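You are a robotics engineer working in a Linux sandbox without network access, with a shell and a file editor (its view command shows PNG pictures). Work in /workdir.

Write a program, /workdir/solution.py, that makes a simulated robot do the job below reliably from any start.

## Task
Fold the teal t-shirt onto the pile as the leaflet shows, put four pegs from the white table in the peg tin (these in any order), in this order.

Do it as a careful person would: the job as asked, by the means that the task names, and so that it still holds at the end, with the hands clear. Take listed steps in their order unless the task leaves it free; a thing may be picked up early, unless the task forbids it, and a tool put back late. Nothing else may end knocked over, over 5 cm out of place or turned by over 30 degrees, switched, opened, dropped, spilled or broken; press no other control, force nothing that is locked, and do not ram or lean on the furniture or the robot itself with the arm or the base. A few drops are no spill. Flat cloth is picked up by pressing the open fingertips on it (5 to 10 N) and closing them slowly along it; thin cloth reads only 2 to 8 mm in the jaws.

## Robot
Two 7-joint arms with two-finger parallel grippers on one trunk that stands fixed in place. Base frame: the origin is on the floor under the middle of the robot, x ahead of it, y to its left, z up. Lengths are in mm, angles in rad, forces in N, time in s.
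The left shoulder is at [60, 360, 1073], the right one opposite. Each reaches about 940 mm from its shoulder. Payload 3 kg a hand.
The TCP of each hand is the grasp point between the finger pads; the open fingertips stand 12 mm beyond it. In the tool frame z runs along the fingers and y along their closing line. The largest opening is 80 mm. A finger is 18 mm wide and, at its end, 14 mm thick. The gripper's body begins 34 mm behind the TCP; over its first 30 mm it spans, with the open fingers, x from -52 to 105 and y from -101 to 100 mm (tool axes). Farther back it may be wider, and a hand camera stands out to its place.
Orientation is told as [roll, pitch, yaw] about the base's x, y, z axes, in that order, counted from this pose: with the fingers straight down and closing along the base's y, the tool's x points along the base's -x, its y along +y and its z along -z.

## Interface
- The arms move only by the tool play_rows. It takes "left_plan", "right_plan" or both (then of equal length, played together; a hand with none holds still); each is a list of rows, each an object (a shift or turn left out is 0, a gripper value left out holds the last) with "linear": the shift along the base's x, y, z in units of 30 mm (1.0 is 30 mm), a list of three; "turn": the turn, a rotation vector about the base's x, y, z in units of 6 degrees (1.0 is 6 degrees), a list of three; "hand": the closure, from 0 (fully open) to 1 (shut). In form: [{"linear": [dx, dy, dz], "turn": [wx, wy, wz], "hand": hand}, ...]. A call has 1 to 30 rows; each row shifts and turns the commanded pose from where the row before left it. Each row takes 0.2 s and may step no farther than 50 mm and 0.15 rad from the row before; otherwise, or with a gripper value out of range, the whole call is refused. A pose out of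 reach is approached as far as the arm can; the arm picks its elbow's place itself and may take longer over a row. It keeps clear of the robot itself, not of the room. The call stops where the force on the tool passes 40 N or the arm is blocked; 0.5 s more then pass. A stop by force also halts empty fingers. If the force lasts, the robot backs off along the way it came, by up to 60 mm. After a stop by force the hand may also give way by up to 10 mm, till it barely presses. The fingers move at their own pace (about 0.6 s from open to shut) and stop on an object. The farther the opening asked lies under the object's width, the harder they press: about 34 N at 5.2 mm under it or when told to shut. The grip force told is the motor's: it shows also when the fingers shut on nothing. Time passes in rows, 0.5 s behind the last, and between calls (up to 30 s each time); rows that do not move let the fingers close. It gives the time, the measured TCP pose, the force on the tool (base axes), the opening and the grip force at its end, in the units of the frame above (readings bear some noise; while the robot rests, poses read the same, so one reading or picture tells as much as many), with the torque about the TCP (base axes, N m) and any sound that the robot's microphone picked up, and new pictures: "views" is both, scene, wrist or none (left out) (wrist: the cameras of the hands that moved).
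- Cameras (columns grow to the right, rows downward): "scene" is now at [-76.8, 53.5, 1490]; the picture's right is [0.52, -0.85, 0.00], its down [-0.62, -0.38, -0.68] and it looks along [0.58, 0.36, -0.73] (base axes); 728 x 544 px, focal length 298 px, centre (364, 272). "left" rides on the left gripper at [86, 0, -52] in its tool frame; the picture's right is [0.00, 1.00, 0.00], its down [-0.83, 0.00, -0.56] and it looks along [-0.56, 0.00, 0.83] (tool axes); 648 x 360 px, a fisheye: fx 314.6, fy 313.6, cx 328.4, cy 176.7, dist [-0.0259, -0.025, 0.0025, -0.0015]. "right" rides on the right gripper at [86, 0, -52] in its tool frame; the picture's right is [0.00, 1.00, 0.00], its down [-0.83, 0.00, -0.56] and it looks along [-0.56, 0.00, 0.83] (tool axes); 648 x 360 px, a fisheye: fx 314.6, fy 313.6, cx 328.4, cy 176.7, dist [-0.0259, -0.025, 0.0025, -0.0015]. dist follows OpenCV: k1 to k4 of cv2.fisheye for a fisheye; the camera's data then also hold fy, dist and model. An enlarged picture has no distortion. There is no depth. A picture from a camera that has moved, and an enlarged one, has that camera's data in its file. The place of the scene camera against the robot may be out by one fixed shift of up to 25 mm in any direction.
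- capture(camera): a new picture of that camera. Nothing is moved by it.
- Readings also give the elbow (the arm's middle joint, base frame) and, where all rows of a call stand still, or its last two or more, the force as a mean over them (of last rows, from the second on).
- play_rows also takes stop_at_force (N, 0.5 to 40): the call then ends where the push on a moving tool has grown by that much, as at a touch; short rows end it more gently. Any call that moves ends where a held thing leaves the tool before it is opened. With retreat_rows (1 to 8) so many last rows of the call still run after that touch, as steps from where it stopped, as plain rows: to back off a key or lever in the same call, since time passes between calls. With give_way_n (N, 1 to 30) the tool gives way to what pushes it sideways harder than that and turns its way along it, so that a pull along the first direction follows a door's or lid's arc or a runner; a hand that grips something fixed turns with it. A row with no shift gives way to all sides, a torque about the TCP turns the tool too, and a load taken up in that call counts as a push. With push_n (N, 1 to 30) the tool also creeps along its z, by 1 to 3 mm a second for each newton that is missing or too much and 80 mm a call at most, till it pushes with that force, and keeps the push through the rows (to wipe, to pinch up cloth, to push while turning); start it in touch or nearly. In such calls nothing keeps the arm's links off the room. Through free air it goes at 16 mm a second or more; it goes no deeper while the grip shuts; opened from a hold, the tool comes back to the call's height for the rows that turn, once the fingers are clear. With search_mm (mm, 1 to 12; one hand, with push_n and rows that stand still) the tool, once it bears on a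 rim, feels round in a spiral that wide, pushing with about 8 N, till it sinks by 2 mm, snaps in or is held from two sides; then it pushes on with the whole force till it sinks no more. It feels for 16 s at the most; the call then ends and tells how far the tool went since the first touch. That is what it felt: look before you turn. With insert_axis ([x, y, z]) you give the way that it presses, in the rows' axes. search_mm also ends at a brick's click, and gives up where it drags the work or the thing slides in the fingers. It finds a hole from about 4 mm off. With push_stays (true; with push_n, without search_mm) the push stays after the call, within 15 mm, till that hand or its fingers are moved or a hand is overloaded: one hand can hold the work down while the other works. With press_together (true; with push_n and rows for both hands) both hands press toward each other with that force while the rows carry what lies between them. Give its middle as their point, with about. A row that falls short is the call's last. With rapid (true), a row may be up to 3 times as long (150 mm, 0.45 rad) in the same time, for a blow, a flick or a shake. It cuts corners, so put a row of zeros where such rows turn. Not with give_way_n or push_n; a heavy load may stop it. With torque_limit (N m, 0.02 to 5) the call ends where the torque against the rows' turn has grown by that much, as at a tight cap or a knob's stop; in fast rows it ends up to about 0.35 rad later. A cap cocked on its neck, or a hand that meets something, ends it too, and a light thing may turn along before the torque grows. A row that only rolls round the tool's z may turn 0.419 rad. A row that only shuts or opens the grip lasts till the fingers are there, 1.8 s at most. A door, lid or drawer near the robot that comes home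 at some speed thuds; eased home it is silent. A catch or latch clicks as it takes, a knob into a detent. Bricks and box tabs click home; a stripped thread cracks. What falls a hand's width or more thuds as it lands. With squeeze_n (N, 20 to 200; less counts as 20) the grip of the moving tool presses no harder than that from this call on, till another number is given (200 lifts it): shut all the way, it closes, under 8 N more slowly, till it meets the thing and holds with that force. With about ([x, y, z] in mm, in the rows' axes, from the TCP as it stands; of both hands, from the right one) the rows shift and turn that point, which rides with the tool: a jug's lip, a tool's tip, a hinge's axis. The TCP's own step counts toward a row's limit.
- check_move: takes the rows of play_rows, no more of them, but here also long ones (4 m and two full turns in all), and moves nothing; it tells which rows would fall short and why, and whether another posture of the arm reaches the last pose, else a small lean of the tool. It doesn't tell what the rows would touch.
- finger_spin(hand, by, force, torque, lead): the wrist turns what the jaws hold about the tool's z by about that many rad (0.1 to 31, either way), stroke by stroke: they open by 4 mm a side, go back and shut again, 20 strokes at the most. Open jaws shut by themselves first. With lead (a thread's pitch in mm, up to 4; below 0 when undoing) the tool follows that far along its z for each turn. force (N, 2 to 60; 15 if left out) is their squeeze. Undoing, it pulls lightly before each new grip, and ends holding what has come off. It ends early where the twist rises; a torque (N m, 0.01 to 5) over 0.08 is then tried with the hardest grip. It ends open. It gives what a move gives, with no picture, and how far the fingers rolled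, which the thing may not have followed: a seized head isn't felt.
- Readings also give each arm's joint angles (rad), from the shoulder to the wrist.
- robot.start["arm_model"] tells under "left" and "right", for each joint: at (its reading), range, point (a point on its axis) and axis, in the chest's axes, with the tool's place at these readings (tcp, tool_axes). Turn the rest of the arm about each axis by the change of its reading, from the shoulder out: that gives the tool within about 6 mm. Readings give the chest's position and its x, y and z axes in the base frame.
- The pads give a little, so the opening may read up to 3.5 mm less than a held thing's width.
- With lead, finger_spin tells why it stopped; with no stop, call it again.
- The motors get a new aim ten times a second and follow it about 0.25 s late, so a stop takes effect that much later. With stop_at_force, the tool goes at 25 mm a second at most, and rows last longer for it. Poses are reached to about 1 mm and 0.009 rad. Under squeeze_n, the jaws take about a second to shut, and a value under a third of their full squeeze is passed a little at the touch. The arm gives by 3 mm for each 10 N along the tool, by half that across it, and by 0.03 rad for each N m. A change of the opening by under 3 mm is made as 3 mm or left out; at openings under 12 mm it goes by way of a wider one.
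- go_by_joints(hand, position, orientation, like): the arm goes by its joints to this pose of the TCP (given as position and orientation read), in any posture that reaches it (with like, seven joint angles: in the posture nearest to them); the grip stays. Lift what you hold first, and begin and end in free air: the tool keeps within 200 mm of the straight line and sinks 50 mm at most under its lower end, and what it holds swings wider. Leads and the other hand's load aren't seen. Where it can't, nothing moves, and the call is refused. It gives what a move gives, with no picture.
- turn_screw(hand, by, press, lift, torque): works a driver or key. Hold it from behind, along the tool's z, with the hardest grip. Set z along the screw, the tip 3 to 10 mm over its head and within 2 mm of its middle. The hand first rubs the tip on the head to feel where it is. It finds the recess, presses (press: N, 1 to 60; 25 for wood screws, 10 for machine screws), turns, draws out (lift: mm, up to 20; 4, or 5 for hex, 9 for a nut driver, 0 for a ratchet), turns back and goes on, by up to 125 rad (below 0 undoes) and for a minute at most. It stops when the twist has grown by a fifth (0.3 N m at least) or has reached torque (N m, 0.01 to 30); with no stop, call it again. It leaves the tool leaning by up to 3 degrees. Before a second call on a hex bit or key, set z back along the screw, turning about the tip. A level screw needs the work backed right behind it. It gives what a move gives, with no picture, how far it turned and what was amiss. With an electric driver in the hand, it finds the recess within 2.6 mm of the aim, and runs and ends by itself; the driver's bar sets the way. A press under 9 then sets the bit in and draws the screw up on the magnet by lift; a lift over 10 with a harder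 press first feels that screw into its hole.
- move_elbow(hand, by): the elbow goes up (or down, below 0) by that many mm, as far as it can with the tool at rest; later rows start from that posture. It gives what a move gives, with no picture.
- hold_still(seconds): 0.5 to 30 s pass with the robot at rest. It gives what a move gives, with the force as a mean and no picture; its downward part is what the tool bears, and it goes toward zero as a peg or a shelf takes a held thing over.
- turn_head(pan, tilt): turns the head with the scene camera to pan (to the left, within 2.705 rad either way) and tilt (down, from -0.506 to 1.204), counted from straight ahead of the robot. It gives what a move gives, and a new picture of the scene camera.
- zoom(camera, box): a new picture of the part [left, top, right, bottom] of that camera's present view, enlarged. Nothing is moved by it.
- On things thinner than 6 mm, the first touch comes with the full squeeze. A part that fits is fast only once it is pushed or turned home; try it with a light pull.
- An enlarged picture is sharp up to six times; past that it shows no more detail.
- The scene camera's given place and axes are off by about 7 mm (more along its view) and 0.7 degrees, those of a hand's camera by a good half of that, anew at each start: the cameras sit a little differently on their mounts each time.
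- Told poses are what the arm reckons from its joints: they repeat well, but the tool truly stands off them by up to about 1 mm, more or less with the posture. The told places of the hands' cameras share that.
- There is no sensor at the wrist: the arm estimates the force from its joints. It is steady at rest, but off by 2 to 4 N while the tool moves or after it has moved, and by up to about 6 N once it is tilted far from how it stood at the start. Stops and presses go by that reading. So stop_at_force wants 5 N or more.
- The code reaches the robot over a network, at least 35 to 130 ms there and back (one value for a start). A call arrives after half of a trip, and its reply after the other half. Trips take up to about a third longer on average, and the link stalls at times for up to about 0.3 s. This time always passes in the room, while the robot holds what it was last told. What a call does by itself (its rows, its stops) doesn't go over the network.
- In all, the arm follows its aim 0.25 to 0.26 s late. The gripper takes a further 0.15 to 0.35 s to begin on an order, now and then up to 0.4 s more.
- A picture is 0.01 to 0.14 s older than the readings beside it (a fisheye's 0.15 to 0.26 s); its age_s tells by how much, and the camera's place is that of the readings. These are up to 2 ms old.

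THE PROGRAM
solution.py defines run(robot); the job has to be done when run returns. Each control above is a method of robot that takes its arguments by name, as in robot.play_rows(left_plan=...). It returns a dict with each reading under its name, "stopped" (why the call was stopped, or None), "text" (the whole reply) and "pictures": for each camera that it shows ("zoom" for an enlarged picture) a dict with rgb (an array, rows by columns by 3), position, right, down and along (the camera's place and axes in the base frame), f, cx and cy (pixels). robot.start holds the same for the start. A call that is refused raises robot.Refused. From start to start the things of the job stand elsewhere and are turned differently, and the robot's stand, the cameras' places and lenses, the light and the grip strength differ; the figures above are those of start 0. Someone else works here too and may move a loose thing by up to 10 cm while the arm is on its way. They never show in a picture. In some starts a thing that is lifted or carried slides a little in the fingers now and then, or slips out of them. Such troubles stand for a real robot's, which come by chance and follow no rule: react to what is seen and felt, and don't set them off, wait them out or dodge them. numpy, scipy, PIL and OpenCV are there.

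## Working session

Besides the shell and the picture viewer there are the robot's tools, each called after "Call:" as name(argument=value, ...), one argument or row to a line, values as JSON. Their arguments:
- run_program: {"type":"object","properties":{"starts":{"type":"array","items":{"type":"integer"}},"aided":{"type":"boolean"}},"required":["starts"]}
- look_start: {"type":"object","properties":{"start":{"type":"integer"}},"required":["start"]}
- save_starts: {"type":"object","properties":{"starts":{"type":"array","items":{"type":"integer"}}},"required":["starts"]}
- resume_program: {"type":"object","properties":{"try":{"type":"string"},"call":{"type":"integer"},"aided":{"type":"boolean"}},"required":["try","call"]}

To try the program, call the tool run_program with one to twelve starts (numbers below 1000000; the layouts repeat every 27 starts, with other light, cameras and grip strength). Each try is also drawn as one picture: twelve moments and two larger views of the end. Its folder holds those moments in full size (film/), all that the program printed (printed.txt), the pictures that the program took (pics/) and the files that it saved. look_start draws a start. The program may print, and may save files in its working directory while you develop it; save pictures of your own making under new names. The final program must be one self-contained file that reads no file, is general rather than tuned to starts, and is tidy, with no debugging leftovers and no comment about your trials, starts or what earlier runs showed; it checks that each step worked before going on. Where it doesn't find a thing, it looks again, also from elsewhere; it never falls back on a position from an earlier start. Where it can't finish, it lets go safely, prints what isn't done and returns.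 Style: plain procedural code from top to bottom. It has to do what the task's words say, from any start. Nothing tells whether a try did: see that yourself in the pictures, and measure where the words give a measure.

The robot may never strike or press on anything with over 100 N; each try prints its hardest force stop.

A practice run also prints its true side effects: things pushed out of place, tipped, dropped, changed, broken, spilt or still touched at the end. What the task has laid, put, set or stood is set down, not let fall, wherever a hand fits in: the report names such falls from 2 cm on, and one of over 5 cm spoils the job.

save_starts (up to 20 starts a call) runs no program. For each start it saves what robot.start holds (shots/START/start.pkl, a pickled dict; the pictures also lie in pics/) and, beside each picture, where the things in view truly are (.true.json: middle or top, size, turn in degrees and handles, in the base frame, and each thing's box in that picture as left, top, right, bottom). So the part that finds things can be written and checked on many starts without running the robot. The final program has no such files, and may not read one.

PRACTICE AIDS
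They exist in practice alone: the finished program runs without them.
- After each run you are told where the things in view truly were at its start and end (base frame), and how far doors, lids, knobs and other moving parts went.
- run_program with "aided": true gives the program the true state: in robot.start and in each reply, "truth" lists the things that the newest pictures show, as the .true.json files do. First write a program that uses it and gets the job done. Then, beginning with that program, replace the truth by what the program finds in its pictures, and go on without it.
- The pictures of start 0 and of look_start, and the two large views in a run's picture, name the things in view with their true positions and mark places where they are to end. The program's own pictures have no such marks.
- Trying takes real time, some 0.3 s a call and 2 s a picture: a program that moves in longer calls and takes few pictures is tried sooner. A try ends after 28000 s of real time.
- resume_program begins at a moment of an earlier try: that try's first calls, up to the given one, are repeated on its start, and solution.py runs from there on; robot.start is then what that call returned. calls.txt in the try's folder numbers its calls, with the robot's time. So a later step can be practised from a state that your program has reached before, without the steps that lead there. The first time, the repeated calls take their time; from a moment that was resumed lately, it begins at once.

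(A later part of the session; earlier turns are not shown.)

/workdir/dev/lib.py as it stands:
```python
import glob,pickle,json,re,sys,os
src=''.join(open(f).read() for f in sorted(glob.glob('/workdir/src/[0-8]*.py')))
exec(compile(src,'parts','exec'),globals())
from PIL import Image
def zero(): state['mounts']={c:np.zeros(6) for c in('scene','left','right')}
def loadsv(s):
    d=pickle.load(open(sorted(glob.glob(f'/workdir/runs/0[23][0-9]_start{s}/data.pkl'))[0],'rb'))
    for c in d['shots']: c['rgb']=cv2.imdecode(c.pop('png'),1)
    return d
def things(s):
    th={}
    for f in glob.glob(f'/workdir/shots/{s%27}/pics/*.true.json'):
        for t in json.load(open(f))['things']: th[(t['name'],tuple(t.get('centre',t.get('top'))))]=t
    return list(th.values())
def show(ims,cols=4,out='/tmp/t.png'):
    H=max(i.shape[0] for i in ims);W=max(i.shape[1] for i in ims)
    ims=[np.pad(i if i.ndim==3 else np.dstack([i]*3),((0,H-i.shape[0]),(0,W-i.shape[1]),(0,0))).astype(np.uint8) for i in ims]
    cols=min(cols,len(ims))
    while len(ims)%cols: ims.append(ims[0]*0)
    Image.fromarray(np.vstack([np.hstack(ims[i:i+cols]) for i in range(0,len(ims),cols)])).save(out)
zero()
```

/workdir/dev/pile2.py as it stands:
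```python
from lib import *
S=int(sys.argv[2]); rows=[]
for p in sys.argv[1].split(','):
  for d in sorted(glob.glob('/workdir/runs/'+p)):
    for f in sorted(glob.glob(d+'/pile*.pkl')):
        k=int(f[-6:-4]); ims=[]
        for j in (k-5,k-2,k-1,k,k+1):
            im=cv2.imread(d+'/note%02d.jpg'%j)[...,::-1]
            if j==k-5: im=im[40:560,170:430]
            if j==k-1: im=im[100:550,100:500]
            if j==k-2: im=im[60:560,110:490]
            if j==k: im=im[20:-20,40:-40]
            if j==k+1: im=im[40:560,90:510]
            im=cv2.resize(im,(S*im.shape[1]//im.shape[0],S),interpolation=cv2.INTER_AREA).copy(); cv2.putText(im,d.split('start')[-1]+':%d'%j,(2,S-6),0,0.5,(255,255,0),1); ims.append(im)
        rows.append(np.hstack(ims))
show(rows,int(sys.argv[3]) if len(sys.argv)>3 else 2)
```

Call:
run_program(
  starts=[85,88,94,96,97,99,102,89,93,103,104,105],
)

```text
start 85: the program ran to its end; ended at 670 s after 392 calls; force stops 0; side effects: none; picture: runs/061_start85/film.png
truly, at the start (base frame, mm): teal t-shirt middle [570.0, -30.0, 763.0], its own corners (two of the hem, then the upper outer ends) [[540.0, -24.0, 751.0], [525.0, -39.0, 741.0], [594.0, -95.0, 741.0], [504.0, 52.0, 741.0]], the middle of its top edge [629.0, -10.0, 742.0], 22% lying open; peg middle [548.0, 400.0, 748.0], turned -118.0 degrees; peg tin inside top [717.0, 497.0, 744.0], turned 167.0 degrees; peg middle [441.0, -687.0, 748.0], turned -12.0 degrees; peg middle [453.0, -266.0, 748.0], turned -146.0 degrees; peg middle [504.0, 290.0, 748.0], turned 93.0 degrees; folded yellow t-shirt middle [620.0, -441.0, 771.0], turned -90.0 degrees; folded red t-shirt middle [619.0, -451.0, 750.0], turned -93.0 degrees
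truly, at the end (base frame, mm): teal t-shirt middle [592.0, -447.0, 796.0], its own corners (two of the hem, then the upper outer ends) [[705.0, -415.0, 791.0], [676.0, -486.0, 791.0], [584.0, -395.0, 795.0], [617.0, -503.0, 791.0]], the middle of its top edge [687.0, -444.0, 795.0], 23% lying open; peg middle [719.0, 474.0, 752.0], turned -167.0 degrees; peg tin inside top [717.0, 497.0, 744.0], turned 167.0 degrees; peg middle [717.0, 477.0, 768.0], turned 11.0 degrees; peg middle [713.0, 511.0, 752.0], turned -167.0 degrees; peg middle [715.0, 510.0, 768.0], turned -168.0 degrees; folded yellow t-shirt middle [610.0, -443.0, 771.0], turned -89.0 degrees; folded red t-shirt middle [619.0, -448.0, 750.0], turned -89.0 degrees

start 88: the program ran to its end; ended at 613 s after 353 calls; force stops 0; side effects: none; picture: runs/061_start88/film.png
truly, at the start (base frame, mm): teal t-shirt middle [654.0, 48.0, 763.0], its own corners (two of the hem, then the upper outer ends) [[625.0, 46.0, 751.0], [614.0, 27.0, 741.0], [695.0, -8.0, 741.0], [570.0, 109.0, 741.0]], the middle of its top edge [706.0, 84.0, 742.0], 22% lying open; peg middle [539.0, 265.0, 748.0], turned 53.0 degrees; peg tin inside top [826.0, 376.0, 744.0], turned 29.0 degrees; peg middle [510.0, -486.0, 748.0], turned -9.0 degrees; peg middle [642.0, 470.0, 748.0], turned -162.0 degrees; peg middle [450.0, -228.0, 748.0], turned 154.0 degrees; peg tin middle [826.0, 376.0, 762.0], turned 29.0 degrees; folded yellow t-shirt middle [665.0, -319.0, 771.0], turned -76.0 degrees; folded red t-shirt middle [667.0, -321.0, 750.0], turned -78.0 degrees
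truly, at the end (base frame, mm): teal t-shirt middle [651.0, -330.0, 793.0], its own corners (two of the hem, then the upper outer ends) [[756.0, -276.0, 800.0], [763.0, -341.0, 793.0], [637.0, -268.0, 795.0], [692.0, -390.0, 792.0]], the middle of its top edge [737.0, -314.0, 787.0], 26% lying open; peg middle [826.0, 360.0, 768.0], turned 2.0 degrees; peg tin inside top [826.0, 376.0, 744.0], turned 29.0 degrees; peg middle [824.0, 390.0, 768.0], turned -180.0 degrees; peg middle [827.0, 358.0, 752.0], turned -180.0 degrees; peg middle [826.0, 391.0, 752.0], turned -179.0 degrees

start 94: the program ran to its end; ended at 545 s after 336 calls; force stops 0; side effects: none; picture: runs/061_start94/film.png
truly, at the start (base frame, mm): teal t-shirt middle [646.0, -4.0, 763.0], its own corners (two of the hem, then the upper outer ends) [[617.0, -12.0, 751.0], [610.0, -32.0, 741.0], [696.0, -52.0, 741.0], [551.0, 39.0, 741.0]], the middle of its top edge [690.0, 40.0, 742.0], 22% lying open; peg middle [473.0, 431.0, 748.0], turned 121.0 degrees; peg tin inside top [922.0, 506.0, 744.0], turned -97.0 degrees; peg middle [569.0, -638.0, 748.0], turned 177.0 degrees; peg middle [515.0, -191.0, 748.0], turned -159.0 degrees; peg middle [685.0, 508.0, 748.0], turned -30.0 degrees; folded yellow t-shirt middle [619.0, -372.0, 771.0], turned -82.0 degrees; folded red t-shirt middle [621.0, -375.0, 750.0], turned -85.0 degrees; leaflet middle [904.0, -48.0, 873.0], turned -87.0 degrees
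truly, at the end (base frame, mm): teal t-shirt middle [595.0, -375.0, 794.0], its own corners (two of the hem, then the upper outer ends) [[710.0, -335.0, 798.0], [705.0, -372.0, 794.0], [588.0, -331.0, 795.0], [624.0, -422.0, 791.0]], the middle of its top edge [686.0, -362.0, 787.0], 27% lying open; peg middle [921.0, 521.0, 752.0], turned 10.0 degrees; peg tin inside top [922.0, 506.0, 744.0], turned -97.0 degrees; peg middle [920.0, 490.0, 752.0], turned 10.0 degrees; peg middle [928.0, 489.0, 768.0], turned -173.0 degrees; peg middle [931.0, 522.0, 768.0], turned 11.0 degrees

start 96: the program ran to its end; ended at 575 s after 353 calls; force stops 0; side effects: none; picture: runs/061_start96/film.png
truly, at the start (base frame, mm): teal t-shirt middle [586.0, 115.0, 763.0], its own corners (two of the hem, then the upper outer ends) [[556.0, 114.0, 751.0], [545.0, 95.0, 741.0], [626.0, 58.0, 741.0], [503.0, 178.0, 741.0]], the middle of its top edge [639.0, 149.0, 742.0], 22% lying open; peg middle [508.0, 299.0, 748.0], turned -60.0 degrees; peg tin inside top [543.0, 709.0, 744.0], turned -94.0 degrees; peg middle [714.0, -20.0, 748.0], turned 135.0 degrees; peg middle [622.0, 398.0, 748.0], turned 137.0 degrees; peg middle [499.0, -72.0, 748.0], turned 6.0 degrees; folded yellow t-shirt middle [579.0, -279.0, 771.0], turned -113.0 degrees; folded red t-shirt middle [573.0, -281.0, 750.0], turned -116.0 degrees; peg tin middle [543.0, 709.0, 762.0], turned -94.0 degrees
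truly, at the end (base frame, mm): teal t-shirt middle [558.0, -268.0, 793.0], its own corners (two of the hem, then the upper outer ends) [[659.0, -262.0, 795.0], [651.0, -310.0, 791.0], [583.0, -216.0, 795.0], [579.0, -317.0, 791.0]], the middle of its top edge [661.0, -297.0, 792.0], 26% lying open; peg middle [554.0, 685.0, 768.0], turned -146.0 degrees; peg tin inside top [543.0, 709.0, 744.0], turned -94.0 degrees; peg middle [554.0, 683.0, 752.0], turned 32.0 degrees; peg middle [535.0, 711.0, 768.0], turned -146.0 degrees; peg middle [532.0, 708.0, 752.0], turned 34.0 degrees; peg tin middle [543.0, 709.0, 762.0], turned -94.0 degrees

start 97: the program ran to its end; ended at 661 s after 401 calls; force stops 0; side effects: none; picture: runs/061_start97/film.png
truly, at the start (base frame, mm): teal t-shirt middle [570.0, -31.0, 763.0], its own corners (two of the hem, then the upper outer ends) [[540.0, -26.0, 751.0], [526.0, -42.0, 741.0], [598.0, -94.0, 741.0], [500.0, 47.0, 741.0]], the middle of its top edge [628.0, -7.0, 742.0], 22% lying open; peg middle [638.0, -215.0, 748.0], turned 179.0 degrees; peg tin inside top [910.0, 453.0, 744.0], turned 18.0 degrees; peg middle [536.0, -655.0, 748.0], turned 88.0 degrees; peg middle [592.0, 190.0, 748.0], turned -26.0 degrees; peg middle [583.0, 337.0, 748.0], turned -89.0 degrees; folded yellow t-shirt middle [667.0, -464.0, 771.0], turned -63.0 degrees; folded red t-shirt middle [670.0, -475.0, 750.0], turned -66.0 degrees
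truly, at the end (base frame, mm): teal t-shirt middle [646.0, -474.0, 794.0], its own corners (two of the hem, then the upper outer ends) [[729.0, -393.0, 792.0], [739.0, -445.0, 793.0], [623.0, -425.0, 795.0], [666.0, -508.0, 793.0]], the middle of its top edge [730.0, -429.0, 793.0], 27% lying open; peg middle [917.0, 432.0, 752.0], turned 6.0 degrees; peg tin inside top [910.0, 453.0, 744.0], turned 18.0 degrees; peg middle [914.0, 435.0, 768.0], turned -173.0 degrees; peg middle [910.0, 468.0, 752.0], turned -174.0 degrees; peg middle [914.0, 472.0, 768.0], turned 12.0 degrees; folded yellow t-shirt middle [658.0, -462.0, 771.0], turned -62.0 degrees

start 99: the program ran to its end; ended at 655 s after 391 calls; force stops 0; side effects: none; picture: runs/061_start99/film.png
truly, at the start (base frame, mm): teal t-shirt middle [667.0, 35.0, 763.0], its own corners (two of the hem, then the upper outer ends) [[637.0, 37.0, 751.0], [624.0, 20.0, 741.0], [700.0, -26.0, 741.0], [590.0, 106.0, 741.0]], the middle of its top edge [723.0, 63.0, 742.0], 22% lying open; peg middle [610.0, 158.0, 748.0], turned 4.0 degrees; peg tin inside top [777.0, 492.0, 744.0], turned -145.0 degrees; peg middle [681.0, -166.0, 748.0], turned -13.0 degrees; peg middle [463.0, 531.0, 748.0], turned -79.0 degrees; peg middle [636.0, -517.0, 748.0], turned -142.0 degrees; folded yellow t-shirt middle [736.0, -319.0, 771.0], turned -95.0 degrees; folded red t-shirt middle [734.0, -333.0, 750.0], turned -98.0 degrees; peg tin middle [777.0, 492.0, 762.0], turned -145.0 degrees
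truly, at the end (base frame, mm): teal t-shirt middle [717.0, -321.0, 794.0], its own corners (two of the hem, then the upper outer ends) [[817.0, -287.0, 797.0], [825.0, -340.0, 793.0], [726.0, -268.0, 798.0], [740.0, -371.0, 791.0]], the middle of its top edge [814.0, -321.0, 796.0], 27% lying open; peg middle [781.0, 474.0, 768.0], turned 8.0 degrees; peg tin inside top [777.0, 492.0, 744.0], turned -145.0 degrees; peg middle [775.0, 507.0, 752.0], turned -169.0 degrees; peg middle [781.0, 475.0, 752.0], turned 10.0 degrees; peg middle [773.0, 505.0, 768.0], turned -168.0 degrees

start 102: the program ran to its end; ended at 702 s after 421 calls; force stops 0; side effects: none; picture: runs/061_start102/film.png
truly, at the start (base frame, mm): teal t-shirt middle [635.0, 18.0, 763.0], its own corners (two of the hem, then the upper outer ends) [[605.0, 17.0, 751.0], [594.0, -1.0, 741.0], [674.0, -39.0, 741.0], [552.0, 82.0, 741.0]], the middle of its top edge [688.0, 52.0, 742.0], 22% lying open; peg middle [453.0, -555.0, 748.0], turned 120.0 degrees; peg tin inside top [912.0, 493.0, 744.0], turned -103.0 degrees; peg middle [680.0, -194.0, 748.0], turned 178.0 degrees; peg middle [558.0, 483.0, 748.0], turned 38.0 degrees; peg middle [680.0, 155.0, 748.0], turned 24.0 degrees; folded yellow t-shirt middle [597.0, -376.0, 771.0], turned -97.0 degrees; folded red t-shirt middle [595.0, -390.0, 750.0], turned -100.0 degrees
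truly, at the end (base frame, mm): teal t-shirt middle [582.0, -369.0, 794.0], its own corners (two of the hem, then the upper outer ends) [[690.0, -354.0, 792.0], [684.0, -396.0, 792.0], [592.0, -334.0, 805.0], [599.0, -415.0, 793.0]], the middle of its top edge [683.0, -368.0, 788.0], 27% lying open; peg middle [915.0, 474.0, 768.0], turned 10.0 degrees; peg tin inside top [912.0, 493.0, 744.0], turned -102.0 degrees; peg middle [916.0, 473.0, 752.0], turned 9.0 degrees; peg middle [906.0, 510.0, 768.0], turned -167.0 degrees; peg middle [907.0, 510.0, 752.0], turned 9.0 degrees

start 89: the program ran to its end; ended at 2052 s after 1130 calls; force stops 1, the hardest at 40 N; side effects: child pile was pushed out of place; picture: runs/061_start89/film.png
truly, at the start (base frame, mm): teal t-shirt middle [664.0, -200.0, 763.0], its own corners (two of the hem, then the upper outer ends) [[634.0, -201.0, 751.0], [623.0, -220.0, 741.0], [704.0, -257.0, 741.0], [581.0, -137.0, 741.0]], the middle of its top edge [717.0, -166.0, 742.0], 22% lying open; peg middle [699.0, 354.0, 748.0], turned 60.0 degrees; peg tin inside top [794.0, 183.0, 744.0], turned -6.0 degrees; peg middle [765.0, -46.0, 748.0], turned 65.0 degrees; peg middle [536.0, -392.0, 748.0], turned -94.0 degrees; peg middle [503.0, -676.0, 748.0], turned -70.0 degrees; folded yellow t-shirt middle [781.0, -538.0, 771.0], turned -119.0 degrees; peg tin middle [794.0, 183.0, 762.0], turned -6.0 degrees; folded red t-shirt middle [774.0, -540.0, 750.0], turned -121.0 degrees
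truly, at the end (base frame, mm): teal t-shirt middle [763.0, -539.0, 797.0], its own corners (two of the hem, then the upper outer ends) [[734.0, -628.0, 791.0], [700.0, -592.0, 791.0], [801.0, -586.0, 799.0], [769.0, -613.0, 792.0]], the middle of its top edge [719.0, -632.0, 791.0], 24% lying open; peg middle [792.0, 177.0, 752.0], turned 167.0 degrees; peg tin inside top [794.0, 196.0, 744.0], turned -3.0 degrees; peg middle [791.0, 178.0, 768.0], turned 167.0 degrees; peg middle [795.0, 212.0, 752.0], turned 168.0 degrees; peg middle [799.0, 211.0, 768.0], turned -13.0 degrees

start 93: the program ran to its end; ended at 820 s after 451 calls; force stops 1, the hardest at 40 N; side effects: none; picture: runs/061_start93/film.png
truly, at the start (base frame, mm): teal t-shirt middle [779.0, -61.0, 763.0], its own corners (two of the hem, then the upper outer ends) [[750.0, -67.0, 751.0], [742.0, -87.0, 741.0], [828.0, -111.0, 741.0], [687.0, -13.0, 741.0]], the middle of its top edge [826.0, -18.0, 742.0], 22% lying open; peg middle [798.0, -536.0, 748.0], turned 90.0 degrees; peg tin inside top [690.0, 569.0, 744.0], turned -17.0 degrees; peg middle [659.0, -585.0, 748.0], turned 27.0 degrees; peg middle [596.0, 175.0, 748.0], turned -109.0 degrees; peg middle [599.0, -34.0, 748.0], turned 85.0 degrees; folded yellow t-shirt middle [767.0, -346.0, 771.0], turned -117.0 degrees; folded red t-shirt middle [761.0, -347.0, 750.0], turned -119.0 degrees
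truly, at the end (base frame, mm): teal t-shirt middle [756.0, -357.0, 796.0], its own corners (two of the hem, then the upper outer ends) [[808.0, -352.0, 793.0], [827.0, -412.0, 791.0], [783.0, -360.0, 796.0], [816.0, -348.0, 796.0]], the middle of its top edge [853.0, -386.0, 788.0], 24% lying open; peg middle [698.0, 551.0, 752.0], turned 19.0 degrees; peg tin inside top [690.0, 569.0, 744.0], turned -17.0 degrees; peg middle [684.0, 583.0, 752.0], turned -161.0 degrees; peg middle [697.0, 552.0, 768.0], turned 19.0 degrees; peg middle [685.0, 584.0, 768.0], turned 18.0 degrees

start 103: the program ran to its end; ended at 704 s after 412 calls; force stops 0; side effects: peg was let fall 3 cm into its place; picture: runs/061_start103/film.png
truly, at the start (base frame, mm): teal t-shirt middle [649.0, 30.0, 763.0], its own corners (two of the hem, then the upper outer ends) [[620.0, 33.0, 751.0], [606.0, 16.0, 741.0], [681.0, -32.0, 741.0], [575.0, 103.0, 741.0]], the middle of its top edge [706.0, 57.0, 742.0], 22% lying open; peg middle [575.0, -222.0, 748.0], turned 38.0 degrees; peg tin inside top [837.0, 603.0, 744.0], turned 131.0 degrees; peg middle [781.0, 287.0, 748.0], turned -39.0 degrees; peg middle [626.0, 201.0, 748.0], turned -60.0 degrees; peg middle [628.0, -95.0, 748.0], turned 161.0 degrees; folded yellow t-shirt middle [673.0, -387.0, 771.0], turned -99.0 degrees; folded red t-shirt middle [670.0, -401.0, 750.0], turned -102.0 degrees
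truly, at the end (base frame, mm): teal t-shirt middle [653.0, -389.0, 794.0], its own corners (two of the hem, then the upper outer ends) [[758.0, -390.0, 791.0], [755.0, -418.0, 793.0], [676.0, -342.0, 794.0], [677.0, -454.0, 792.0]], the middle of its top edge [751.0, -406.0, 795.0], 25% lying open; peg middle [841.0, 586.0, 768.0], turned 18.0 degrees; peg tin inside top [837.0, 603.0, 744.0], turned 131.0 degrees; peg middle [839.0, 604.0, 752.0], turned 17.0 degrees; peg middle [844.0, 585.0, 752.0], turned -162.0 degrees; peg middle [829.0, 624.0, 752.0], turned -162.0 degrees

start 104: the program ran to its end; ended at 2008 s after 1101 calls; force stops 0; side effects: none; picture: runs/061_start104/film.png
truly, at the start (base frame, mm): teal t-shirt middle [710.0, -154.0, 763.0], its own corners (two of the hem, then the upper outer ends) [[681.0, -164.0, 751.0], [675.0, -184.0, 741.0], [762.0, -202.0, 741.0], [614.0, -114.0, 741.0]], the middle of its top edge [753.0, -109.0, 742.0], 22% lying open; peg middle [572.0, -589.0, 748.0], turned 47.0 degrees; peg tin inside top [893.0, 335.0, 744.0], turned -98.0 degrees; peg middle [713.0, -241.0, 748.0], turned -17.0 degrees; peg middle [679.0, 412.0, 748.0], turned 103.0 degrees; peg middle [650.0, 3.0, 748.0], turned -29.0 degrees; folded yellow t-shirt middle [753.0, -537.0, 771.0], turned -82.0 degrees; folded red t-shirt middle [755.0, -540.0, 750.0], turned -84.0 degrees
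truly, at the end (base frame, mm): teal t-shirt middle [741.0, -538.0, 794.0], its own corners (two of the hem, then the upper outer ends) [[843.0, -506.0, 793.0], [837.0, -551.0, 795.0], [758.0, -537.0, 786.0], [797.0, -481.0, 793.0]], the middle of its top edge [836.0, -556.0, 798.0], 25% lying open; peg middle [903.0, 332.0, 768.0], turned -2.0 degrees; peg tin inside top [901.0, 352.0, 744.0], turned -99.0 degrees; peg middle [899.0, 331.0, 752.0], turned -1.0 degrees; peg middle [904.0, 367.0, 768.0], turned 0.0 degrees; peg middle [906.0, 366.0, 752.0], turned 180.0 degrees

start 105: the program ran to its end; ended at 547 s after 340 calls; force stops 0; side effects: none; picture: runs/061_start105/film.png
truly, at the start (base frame, mm): teal t-shirt middle [652.0, -8.0, 763.0], its own corners (two of the hem, then the upper outer ends) [[622.0, -11.0, 751.0], [612.0, -30.0, 741.0], [695.0, -62.0, 741.0], [564.0, 49.0, 741.0]], the middle of its top edge [702.0, 30.0, 742.0], 22% lying open; peg middle [465.0, 381.0, 748.0], turned -45.0 degrees; peg tin inside top [733.0, 256.0, 744.0], turned -54.0 degrees; peg middle [638.0, -488.0, 748.0], turned 150.0 degrees; peg middle [472.0, -464.0, 748.0], turned -60.0 degrees; peg middle [481.0, 134.0, 748.0], turned -179.0 degrees; folded yellow t-shirt middle [653.0, -265.0, 771.0], turned -81.0 degrees; folded red t-shirt middle [655.0, -267.0, 750.0], turned -83.0 degrees; peg tin middle [733.0, 256.0, 762.0], turned -54.0 degrees
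truly, at the end (base frame, mm): teal t-shirt middle [636.0, -272.0, 795.0], its own corners (two of the hem, then the upper outer ends) [[721.0, -249.0, 796.0], [725.0, -267.0, 790.0], [647.0, -246.0, 803.0], [657.0, -311.0, 791.0]], the middle of its top edge [743.0, -255.0, 786.0], 25% lying open; peg middle [729.0, 239.0, 752.0], turned 173.0 degrees; peg tin inside top [734.0, 256.0, 744.0], turned -54.0 degrees; peg middle [728.0, 241.0, 768.0], turned 172.0 degrees; peg middle [735.0, 272.0, 752.0], turned -10.0 degrees; peg middle [730.0, 270.0, 768.0], turned 169.0 degrees
```

```bash
cd /workdir; ls runs | tail -15; for d in runs/061*; do echo "== $d"; grep -E "ONPILE|MISFIT|passed its limit" $d/log.txt | cut -c1-260; tail -3 $d/printed.txt | cut -c1-200; done
```

```text
060_start23
060_start25
060_start8
061_start102
061_start103
061_start104
061_start105
061_start85
061_start88
061_start89
061_start93
061_start94
061_start96
061_start97
061_start99
== runs/061_start102
[575s 1977r] ONPILE edges [-0.6, -3.6, -7.0, -3.0] bulges [0.6, 1.6, 0.0, 0.0] askew 12.0 bare 4.1 creased 1.5 blunt 15.8 flower 4964
[575s 1977r] MISFIT 79.7
== runs/061_start103
[561s 1795r] ONPILE edges [-2.0, -3.6, -7.0, -7.2] bulges [0.0, 2.6, 0.0, 3.2] askew 7.3 bare 8.0 creased 1.0 blunt 13.3 flower 4808
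[561s 1795r] MISFIT 76.6
== runs/061_start104
[635s 2115r] ONPILE edges [-17.0, 16.0, 4.0, 13.4] bulges [3.0, 0.0, 0.0, 1.6] askew 1.7 bare 9.9 creased 8.5 blunt 26.2 flower 3064
[635s 2115r] MISFIT 169.6
[1788s 5163r] ONPILE edges [-9.0, 6.0, -10.0, -5.6] bulges [4.0, 4.0, 0.0, 2.6] askew 4.4 bare 7.9 creased 5.2 blunt 9.9 flower 4491
[1788s 5163r] MISFIT 104.9
== runs/061_start105
[418s 1589r] ONPILE edges [-10.0, 0.0, -6.6, -0.6] bulges [6.0, 2.0, 0.6, 0.6] askew 4.1 bare 9.4 creased 1.0 blunt 10.5 flower 4680
[418s 1589r] MISFIT 89.8
== runs/061_start85
[523s 1874r] ONPILE edges [-16.0, -13.6, -1.6, -10.6] bulges [1.0, 1.6, 0.6, 2.6] askew 1.2 bare 6.7 creased 0.7 blunt 11.9 flower 5453
[523s 1874r] MISFIT 115.2
== runs/061_start88
[487s 1752r] ONPILE edges [-1.0, -4.6, -8.0, -5.0] bulges [1.0, 3.6, 0.0, 0.0] askew 1.5 bare 7.2 creased 2.0 blunt 14.4 flower 5019
[487s 1752r] MISFIT 68.5
== runs/061_start89
[720s 2343r] ONPILE edges [1.0, -10.0, -4.0, -3.6] bulges [0.0, 2.0, 1.0, 1.6] askew 10.6 bare 7.2 creased 4.9 blunt 18.0 flower 1622
[720s 2343r] MISFIT 203.5
[1825s 5180r] ONPILE edges [-10.0, -17.6, -6.0, -3.0] bulges [5.0, 1.6, 0.0, 1.0] askew 8.8 bare 8.8 creased 3.5 blunt 18.7 flower 4437
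[1825s 5180r] MISFIT 98.1
[1862s 5267r] #1023 r [591, -451, 758, -63, 9, -18] F[-1.7, 0.4, 0.6] o80.0 g0.1 stopped in row 19 (right hand): the force on the tool passed its limit at 40 N (the readings are from after th
== runs/061_start93
[620s 2134r] ONPILE edges [-7.8, -11.6, -10.6, -3.0] bulges [5.8, 0.6, 0.6, 1.0] askew 6.7 bare 8.2 creased 0.6 blunt 15.8 flower 4315
[620s 2134r] MISFIT 87.6
[632s 2161r] #337 r [711, -111, 767, -93, -5, -19] F[-3.3, -1.6, 1.7] o79.9 g0.0 stopped in row 17 (right hand): the force on the tool passed its limit at 40 N (the readings are from after th
== runs/061_start94
[395s 1536r] ONPILE edges [-8.0, -3.0, -3.0, -3.6] bulges [1.0, 1.0, 0.0, 2.6] askew 5.4 bare 5.5 creased 1.3 blunt 11.3 flower 5588
[395s 1536r] MISFIT 59.1
== runs/061_start96
[483s 1648r] ONPILE edges [-13.6, -4.0, 3.0, 0.0] bulges [5.6, 1.0, 0.0, 1.0] askew 1.4 bare 7.1 creased 1.9 blunt 9.9 flower 5033
[483s 1648r] MISFIT 68.0
== runs/061_start97
[540s 1950r] ONPILE edges [-9.0, -6.6, -3.0, 2.4] bulges [0.0, 0.6, 0.0, 1.6] askew 3.2 bare 7.2 creased 0.4 blunt 13.0 flower 4978
[540s 1950r] MISFIT 68.8
== runs/061_start99
[521s 2011r] ONPILE edges [-11.0, -4.0, -2.0, 2.0] bulges [0.0, 0.0, 0.0, 1.0] askew 4.6 bare 4.9 creased 1.5 blunt 8.5 flower 5058
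[521s 2011r] MISFIT 65.2
```

```bash
cd /workdir/src; wc -l *.py; cat 00_head.py 60_pile.py
```

```text
   45 00_head.py
  156 10_motion.py
   74 20_vision.py
  113 30_calibrate.py
  175 40_survey.py
  145 50_pegs.py
  114 60_pile.py
  101 70_shirt.py
  241 75_spread.py
  206 80_fold.py
  142 85_stack.py
   30 89_run.py
   63 99_dev.py
 1605 total
"""Fold the teal t-shirt onto the pile as the leaflet shows, then put the four pegs in the tin.

Lengths are in mm and angles in degrees. A hand's pose is [x, y, z, yaw, lean x, lean y, opening]:
the lean is the way the fingers point off the vertical, as long as the angle.
"""
import cv2
import numpy as np
from scipy import ndimage
from scipy.optimize import least_squares, minimize
from scipy.spatial.transform import Rotation

TABLE = 740.0
TIP = 12.0
HANDS = ("left", "right")
SIDE = {"left": 1, "right": -1}
SHOULDER = {"left": np.array([60.0, 360.0]), "right": np.array([60.0, -360.0])}
REST_JOINTS = [-0.6, -0.5, 0.0, 2.5, 0.0, 1.0, -0.6]
WRIST_CAMERA = np.array([-86.0, 0.0, 52.0])
CAMERA_HOUSING = np.array([-93.4, 0.0, 66.9])
PAD = np.array([0.0, 45.8, -4.3])

PILE = (205.0, 172.0, 8.0)
FULL_PILE = (212.0, 178.0, 66.0)
PILE_REACH = (114.0, 95.0)
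PILE_TOP = TABLE + 42
TIN = (137.0, 117.0, 45.0)
PEG = (74.0, 13.0, 16.0)
PEG_CARRY = TABLE + 58

PATIENCE = 2400.0
HEM_BITE = 4.0
PAIR_GAP = 140.0
SHIRT_HALF = np.array([(0, 0), (0, 160), (260, 160), (249, 200), (333, 249), (381, 175), (428, 66), (444, 50), (431, 0)], float)
SHIRT_SIDE = np.concatenate([np.linspace(a, b, 24, endpoint=False) for a, b in zip(SHIRT_HALF, SHIRT_HALF[1:])])
SHIRT = np.r_[SHIRT_SIDE, SHIRT_SIDE[::-1] * [1, -1]]

MAP_STEP = 2.0
MAP = np.stack(np.meshgrid(np.arange(1200, 100, -MAP_STEP), np.arange(950, -950, -MAP_STEP), indexing="ij"), -1)

state = {}


class GiveUp(Exception):
    """A step that could not be done."""


# ---------------------------------------------------------------- sliding the pile

def pusher(middle, direction, back, yaw):
    """The right hand's pose against a side of the pile: just off the table, if its body then clears the pile's top.
    It leans away from the teal shirt once that lies there."""
    way = heading(direction)
    pose = with_reach("right", at(middle - back * way, TABLE + 17, yaw, 20 * state["loaded"] * way, 80), 8)
    lean = pose[4:6] @ way
    if lean > 0:
        pose[4:6] = lean * way
    tips = turn_of(pose).apply([(x, y, -TIP) for x in (-9, 9) for y in (-54, 54)])
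    pose[2] = max(TABLE + 3.5 - tips[:, 2].min(), PILE_TOP - 9 - heading(lean) @ [34, 52])
    return pose


def push_toward(goal, side):
    """The way and length of the push on a side that brings the pile nearest to a place and leaves it on the table;
    side is the push's direction, counted from the collar's."""
    middle, direction = state["pile"]["middle"], state["pile"]["angle"] + side
    slant = np.clip(wrap(bearing(goal - middle) - direction), -14, 14)
    way = heading(direction + slant)
    room = max(5, middle[0] - edge_at(middle[1]) - 105) / max(-way[0], 0.01)
    return way, min((goal - middle) @ heading(direction) / heading(slant)[0], room)


def push_pile(side, goal, goal_angle):
    """Push a side of the pile with both open fingers."""
    middle, direction = state["pile"]["middle"], state["pile"]["angle"] + side
    way, length = push_toward(goal, side)
    turn = np.clip(wrap(goal_angle - state["pile"]["angle"]), -length / 9, length / 9)
    back, gap = PILE_REACH[side % 180 // 90] + 7 + 5 * state["loaded"], 20 + 10 * state["loaded"]
    leans = state["loaded"] or not reaches("right", middle - (back + gap) * heading(direction))
    yaw = easy_yaw("right", middle, direction, 360 if leans else 180, turn)
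    for gap in (gap, gap + 25):
        start = pusher(middle, direction, back + gap, yaw)
        move({"right": [raised("right", 900), at(start, 900, yaw, opening=80), np.r_[start[:2], TABLE + 80, start[3:]]]})
        if move({"right": [start]}, stop_at_force=12):
            move({"right": [pusher(middle + share * length * way, direction + share * turn, back, yaw + share * turn)
                            for share in np.linspace(0, 1, 6)]}, step=10)
            break
    last = pose_now("right")
    state["pile"] = dict(state["pile"], middle=last[:2] + back * heading(direction + turn))
    last[:3] += [*-gap * heading(direction + turn), 10]
    move({"right": [last, np.r_[last[:2], TABLE + 90, last[3:]], at(last, 900)]}, step=30)
    park("right")


def find_full_pile():
    """Find the pile with the teal shirt on it, near where it was."""
    pile = state["pile"]
    picture, xy = scene_photo(pile["middle"], 360, PILE_TOP), grid(pile["middle"], 420, 2.0)
    seen = colours(picture, xy, TABLE + FULL_PILE[2] / 2)
    parts = blobs(closed(opened((seen["teal"] | seen["yellow"] | seen["red"]) & ~on_map(state["leaflet"], xy), 1), 2), 5000)
    if not parts:
        raise GiveUp("the pile is not in view")
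    found = fit_box(picture, xy[max(parts, key=lambda part: np.sum(part & seen["teal"]))], TABLE + FULL_PILE[2] / 2, FULL_PILE)
    return dict(found, angle=pile["angle"] + wrap(found["angle"] - pile["angle"], 90))


def look_at_pile():
    near = state["pile"]["middle"]
    found = find_full_pile() if state["loaded"] else find_pile(scene_photo(near, 330), near)
    state["pile"] = found or locate("pile", "yellow", find_pile, survey()[0])


def slide_pile(goal, goal_angle, tolerance):
    """Bring the pile to a place by pushes on its sides, looking after each. Gives how far from it it ends."""
    look_at_pile()
    for _ in range(14):
        if distance(state["pile"]["middle"], goal) < tolerance:
            break
        lengths = {side: push_toward(goal, side)[1] for side in (180, 270, 90, 0)}
        side = next((side for side in lengths if lengths[side] > max(0.6 * tolerance, 0.27 * max(lengths.values()))), 0)
        push_pile(side, goal, goal_angle)
        look_at_pile()
        log('PILE', side, state['pile']['middle'], state['pile']['angle'], [(t['centre'], t['yaw']) for n in ('yellow', 'red') for t in truth('folded %s t-shirt' % n)])
    return distance(state["pile"]["middle"], goal)


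def return_pile():
    """Slide the pile back to its place; if it comes there askew, push it aside and back again to turn it."""
    home = state["home"]
    for attempt in range(3):
        if attempt:
            push_pile(90, home["middle"] + 80 * heading(state["pile"]["angle"] + 90), home["angle"])
        off = slide_pile(home["middle"], home["angle"], 20)
        askew = abs(wrap(state["pile"]["angle"] - home["angle"]))
        if askew < 19:
            break
    if off > 45 or askew > 28:
        raise GiveUp("the pile could not be slid back to its place")


def dock_for(packet):
    """The nearest place and angle for the pile at which both hands reach over it, beside the folded shirt,
    and how far to the left the shirt has to go for that."""
    pile = state["pile"]
    places = sorted(grid([620, -260], 260, 10).reshape(-1, 2), key=lambda xy: distance(xy, pile["middle"]))
    for aside in range(0, 280, 30):
        for place in places:
            angle = np.clip(5, pile["angle"], pile["angle"] + distance(place, pile["middle"]) / 13)
            axes = np.array([heading(angle), heading(angle + 90)])
            corners = place + np.array([(1, 1), (1, -1), (-1, 1), (-1, -1)]) * PILE_REACH @ axes
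            if (distance(place + [145, PAIR_GAP / 2] @ axes, SHOULDER["left"]) < 872
                    and corners[:, 1].max() < packet[1] + aside - 185 and usable(corners).all()):
                return place, angle, aside
    raise GiveUp("there is no place for the pile within reach of both hands")


def pile_area():
    """The part of the map over which the pile and the hand that pushes it may pass."""
    ends = np.array([state["home"]["middle"], dock_for(state["hem"])[0]])
    return np.all((MAP > ends.min(0) - 190) & (MAP < ends.max(0) + 190), -1)
```

```bash
cd /workdir; grep -E "PILE|dock|AFTER|MISFIT|home" runs/061_start89/log.txt | cut -c1-250; cat runs/061_start89/printed.txt | tail; cd dev; python3 pile2.py '061*' 240 2
```

```text
[582s 2055r] dock [560.0, -280.0] -1.8 90
[600s 2098r] dock [560.0, -280.0] -1.8 0
[624s 2125r] PILE 180 [527.2, -400.6] 13.0 []
[641s 2142r] PILE 90 [520.2, -281.1] 6.0 []
[655s 2156r] PILE 0 [559.5, -277.7] 3.0 []
[720s 2343r] ONPILE edges [1.0, -10.0, -4.0, -3.6] bulges [0.0, 2.0, 1.0, 1.6] askew 10.6 bare 7.2 creased 4.9 blunt 18.0 flower 1622
[720s 2343r] MISFIT 203.5
[767s 2482r] PILE 270 [567.9, -501.7] -43.0 []
[782s 2493r] PILE 90 [656.5, -426.9] -28.0 []
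[797s 2504r] PILE 0 [783.6, -536.9] -29.0 []
[1681s 4915r] dock [560.0, -280.0] -2.8 90
[1701s 4958r] dock [560.0, -280.0] -2.8 0
[1726s 4977r] PILE 180 [533.9, -389.6] 9.0 []
[1742s 4987r] PILE 90 [538.5, -281.0] -2.0 []
[1755s 4994r] PILE 0 [557.4, -281.5] -2.0 []
[1825s 5180r] ONPILE edges [-10.0, -17.6, -6.0, -3.0] bulges [5.0, 1.6, 0.0, 1.0] askew 8.8 bare 8.8 creased 3.5 blunt 18.7 flower 4437
[1825s 5180r] MISFIT 98.1
[1849s 5231r] PILE 270 [541.2, -475.1] 41.0 []
[1868s 5274r] PILE 270 [626.6, -578.3] 29.0 []
[1885s 5310r] PILE 0 [760.9, -535.2] 8.0 []
[1898s 5326r] PILE 0 [767.0, -536.2] 6.0 []
[1932s 5389r] PILE 270 [756.6, -550.2] -20.0 []
[1948s 5410r] PILE 90 [780.3, -516.4] -27.0 []
[1966s 5434r] PILE 270 [764.7, -546.8] -32.0 []
[1966s 5434r] AFTER shirt_onto_pile hem [833.0, -70.0] edge [433.0, 0.0] home [781.3, -538.9] -28.0 pile [764.7, -546.8] -32.0
[2051s 5510r] AFTER pegs_into_tin hem [833.0, -70.0] edge [433.0, 0.0] home [781.3, -538.9] -28.0 pile [764.7, -546.8] -32.0
```

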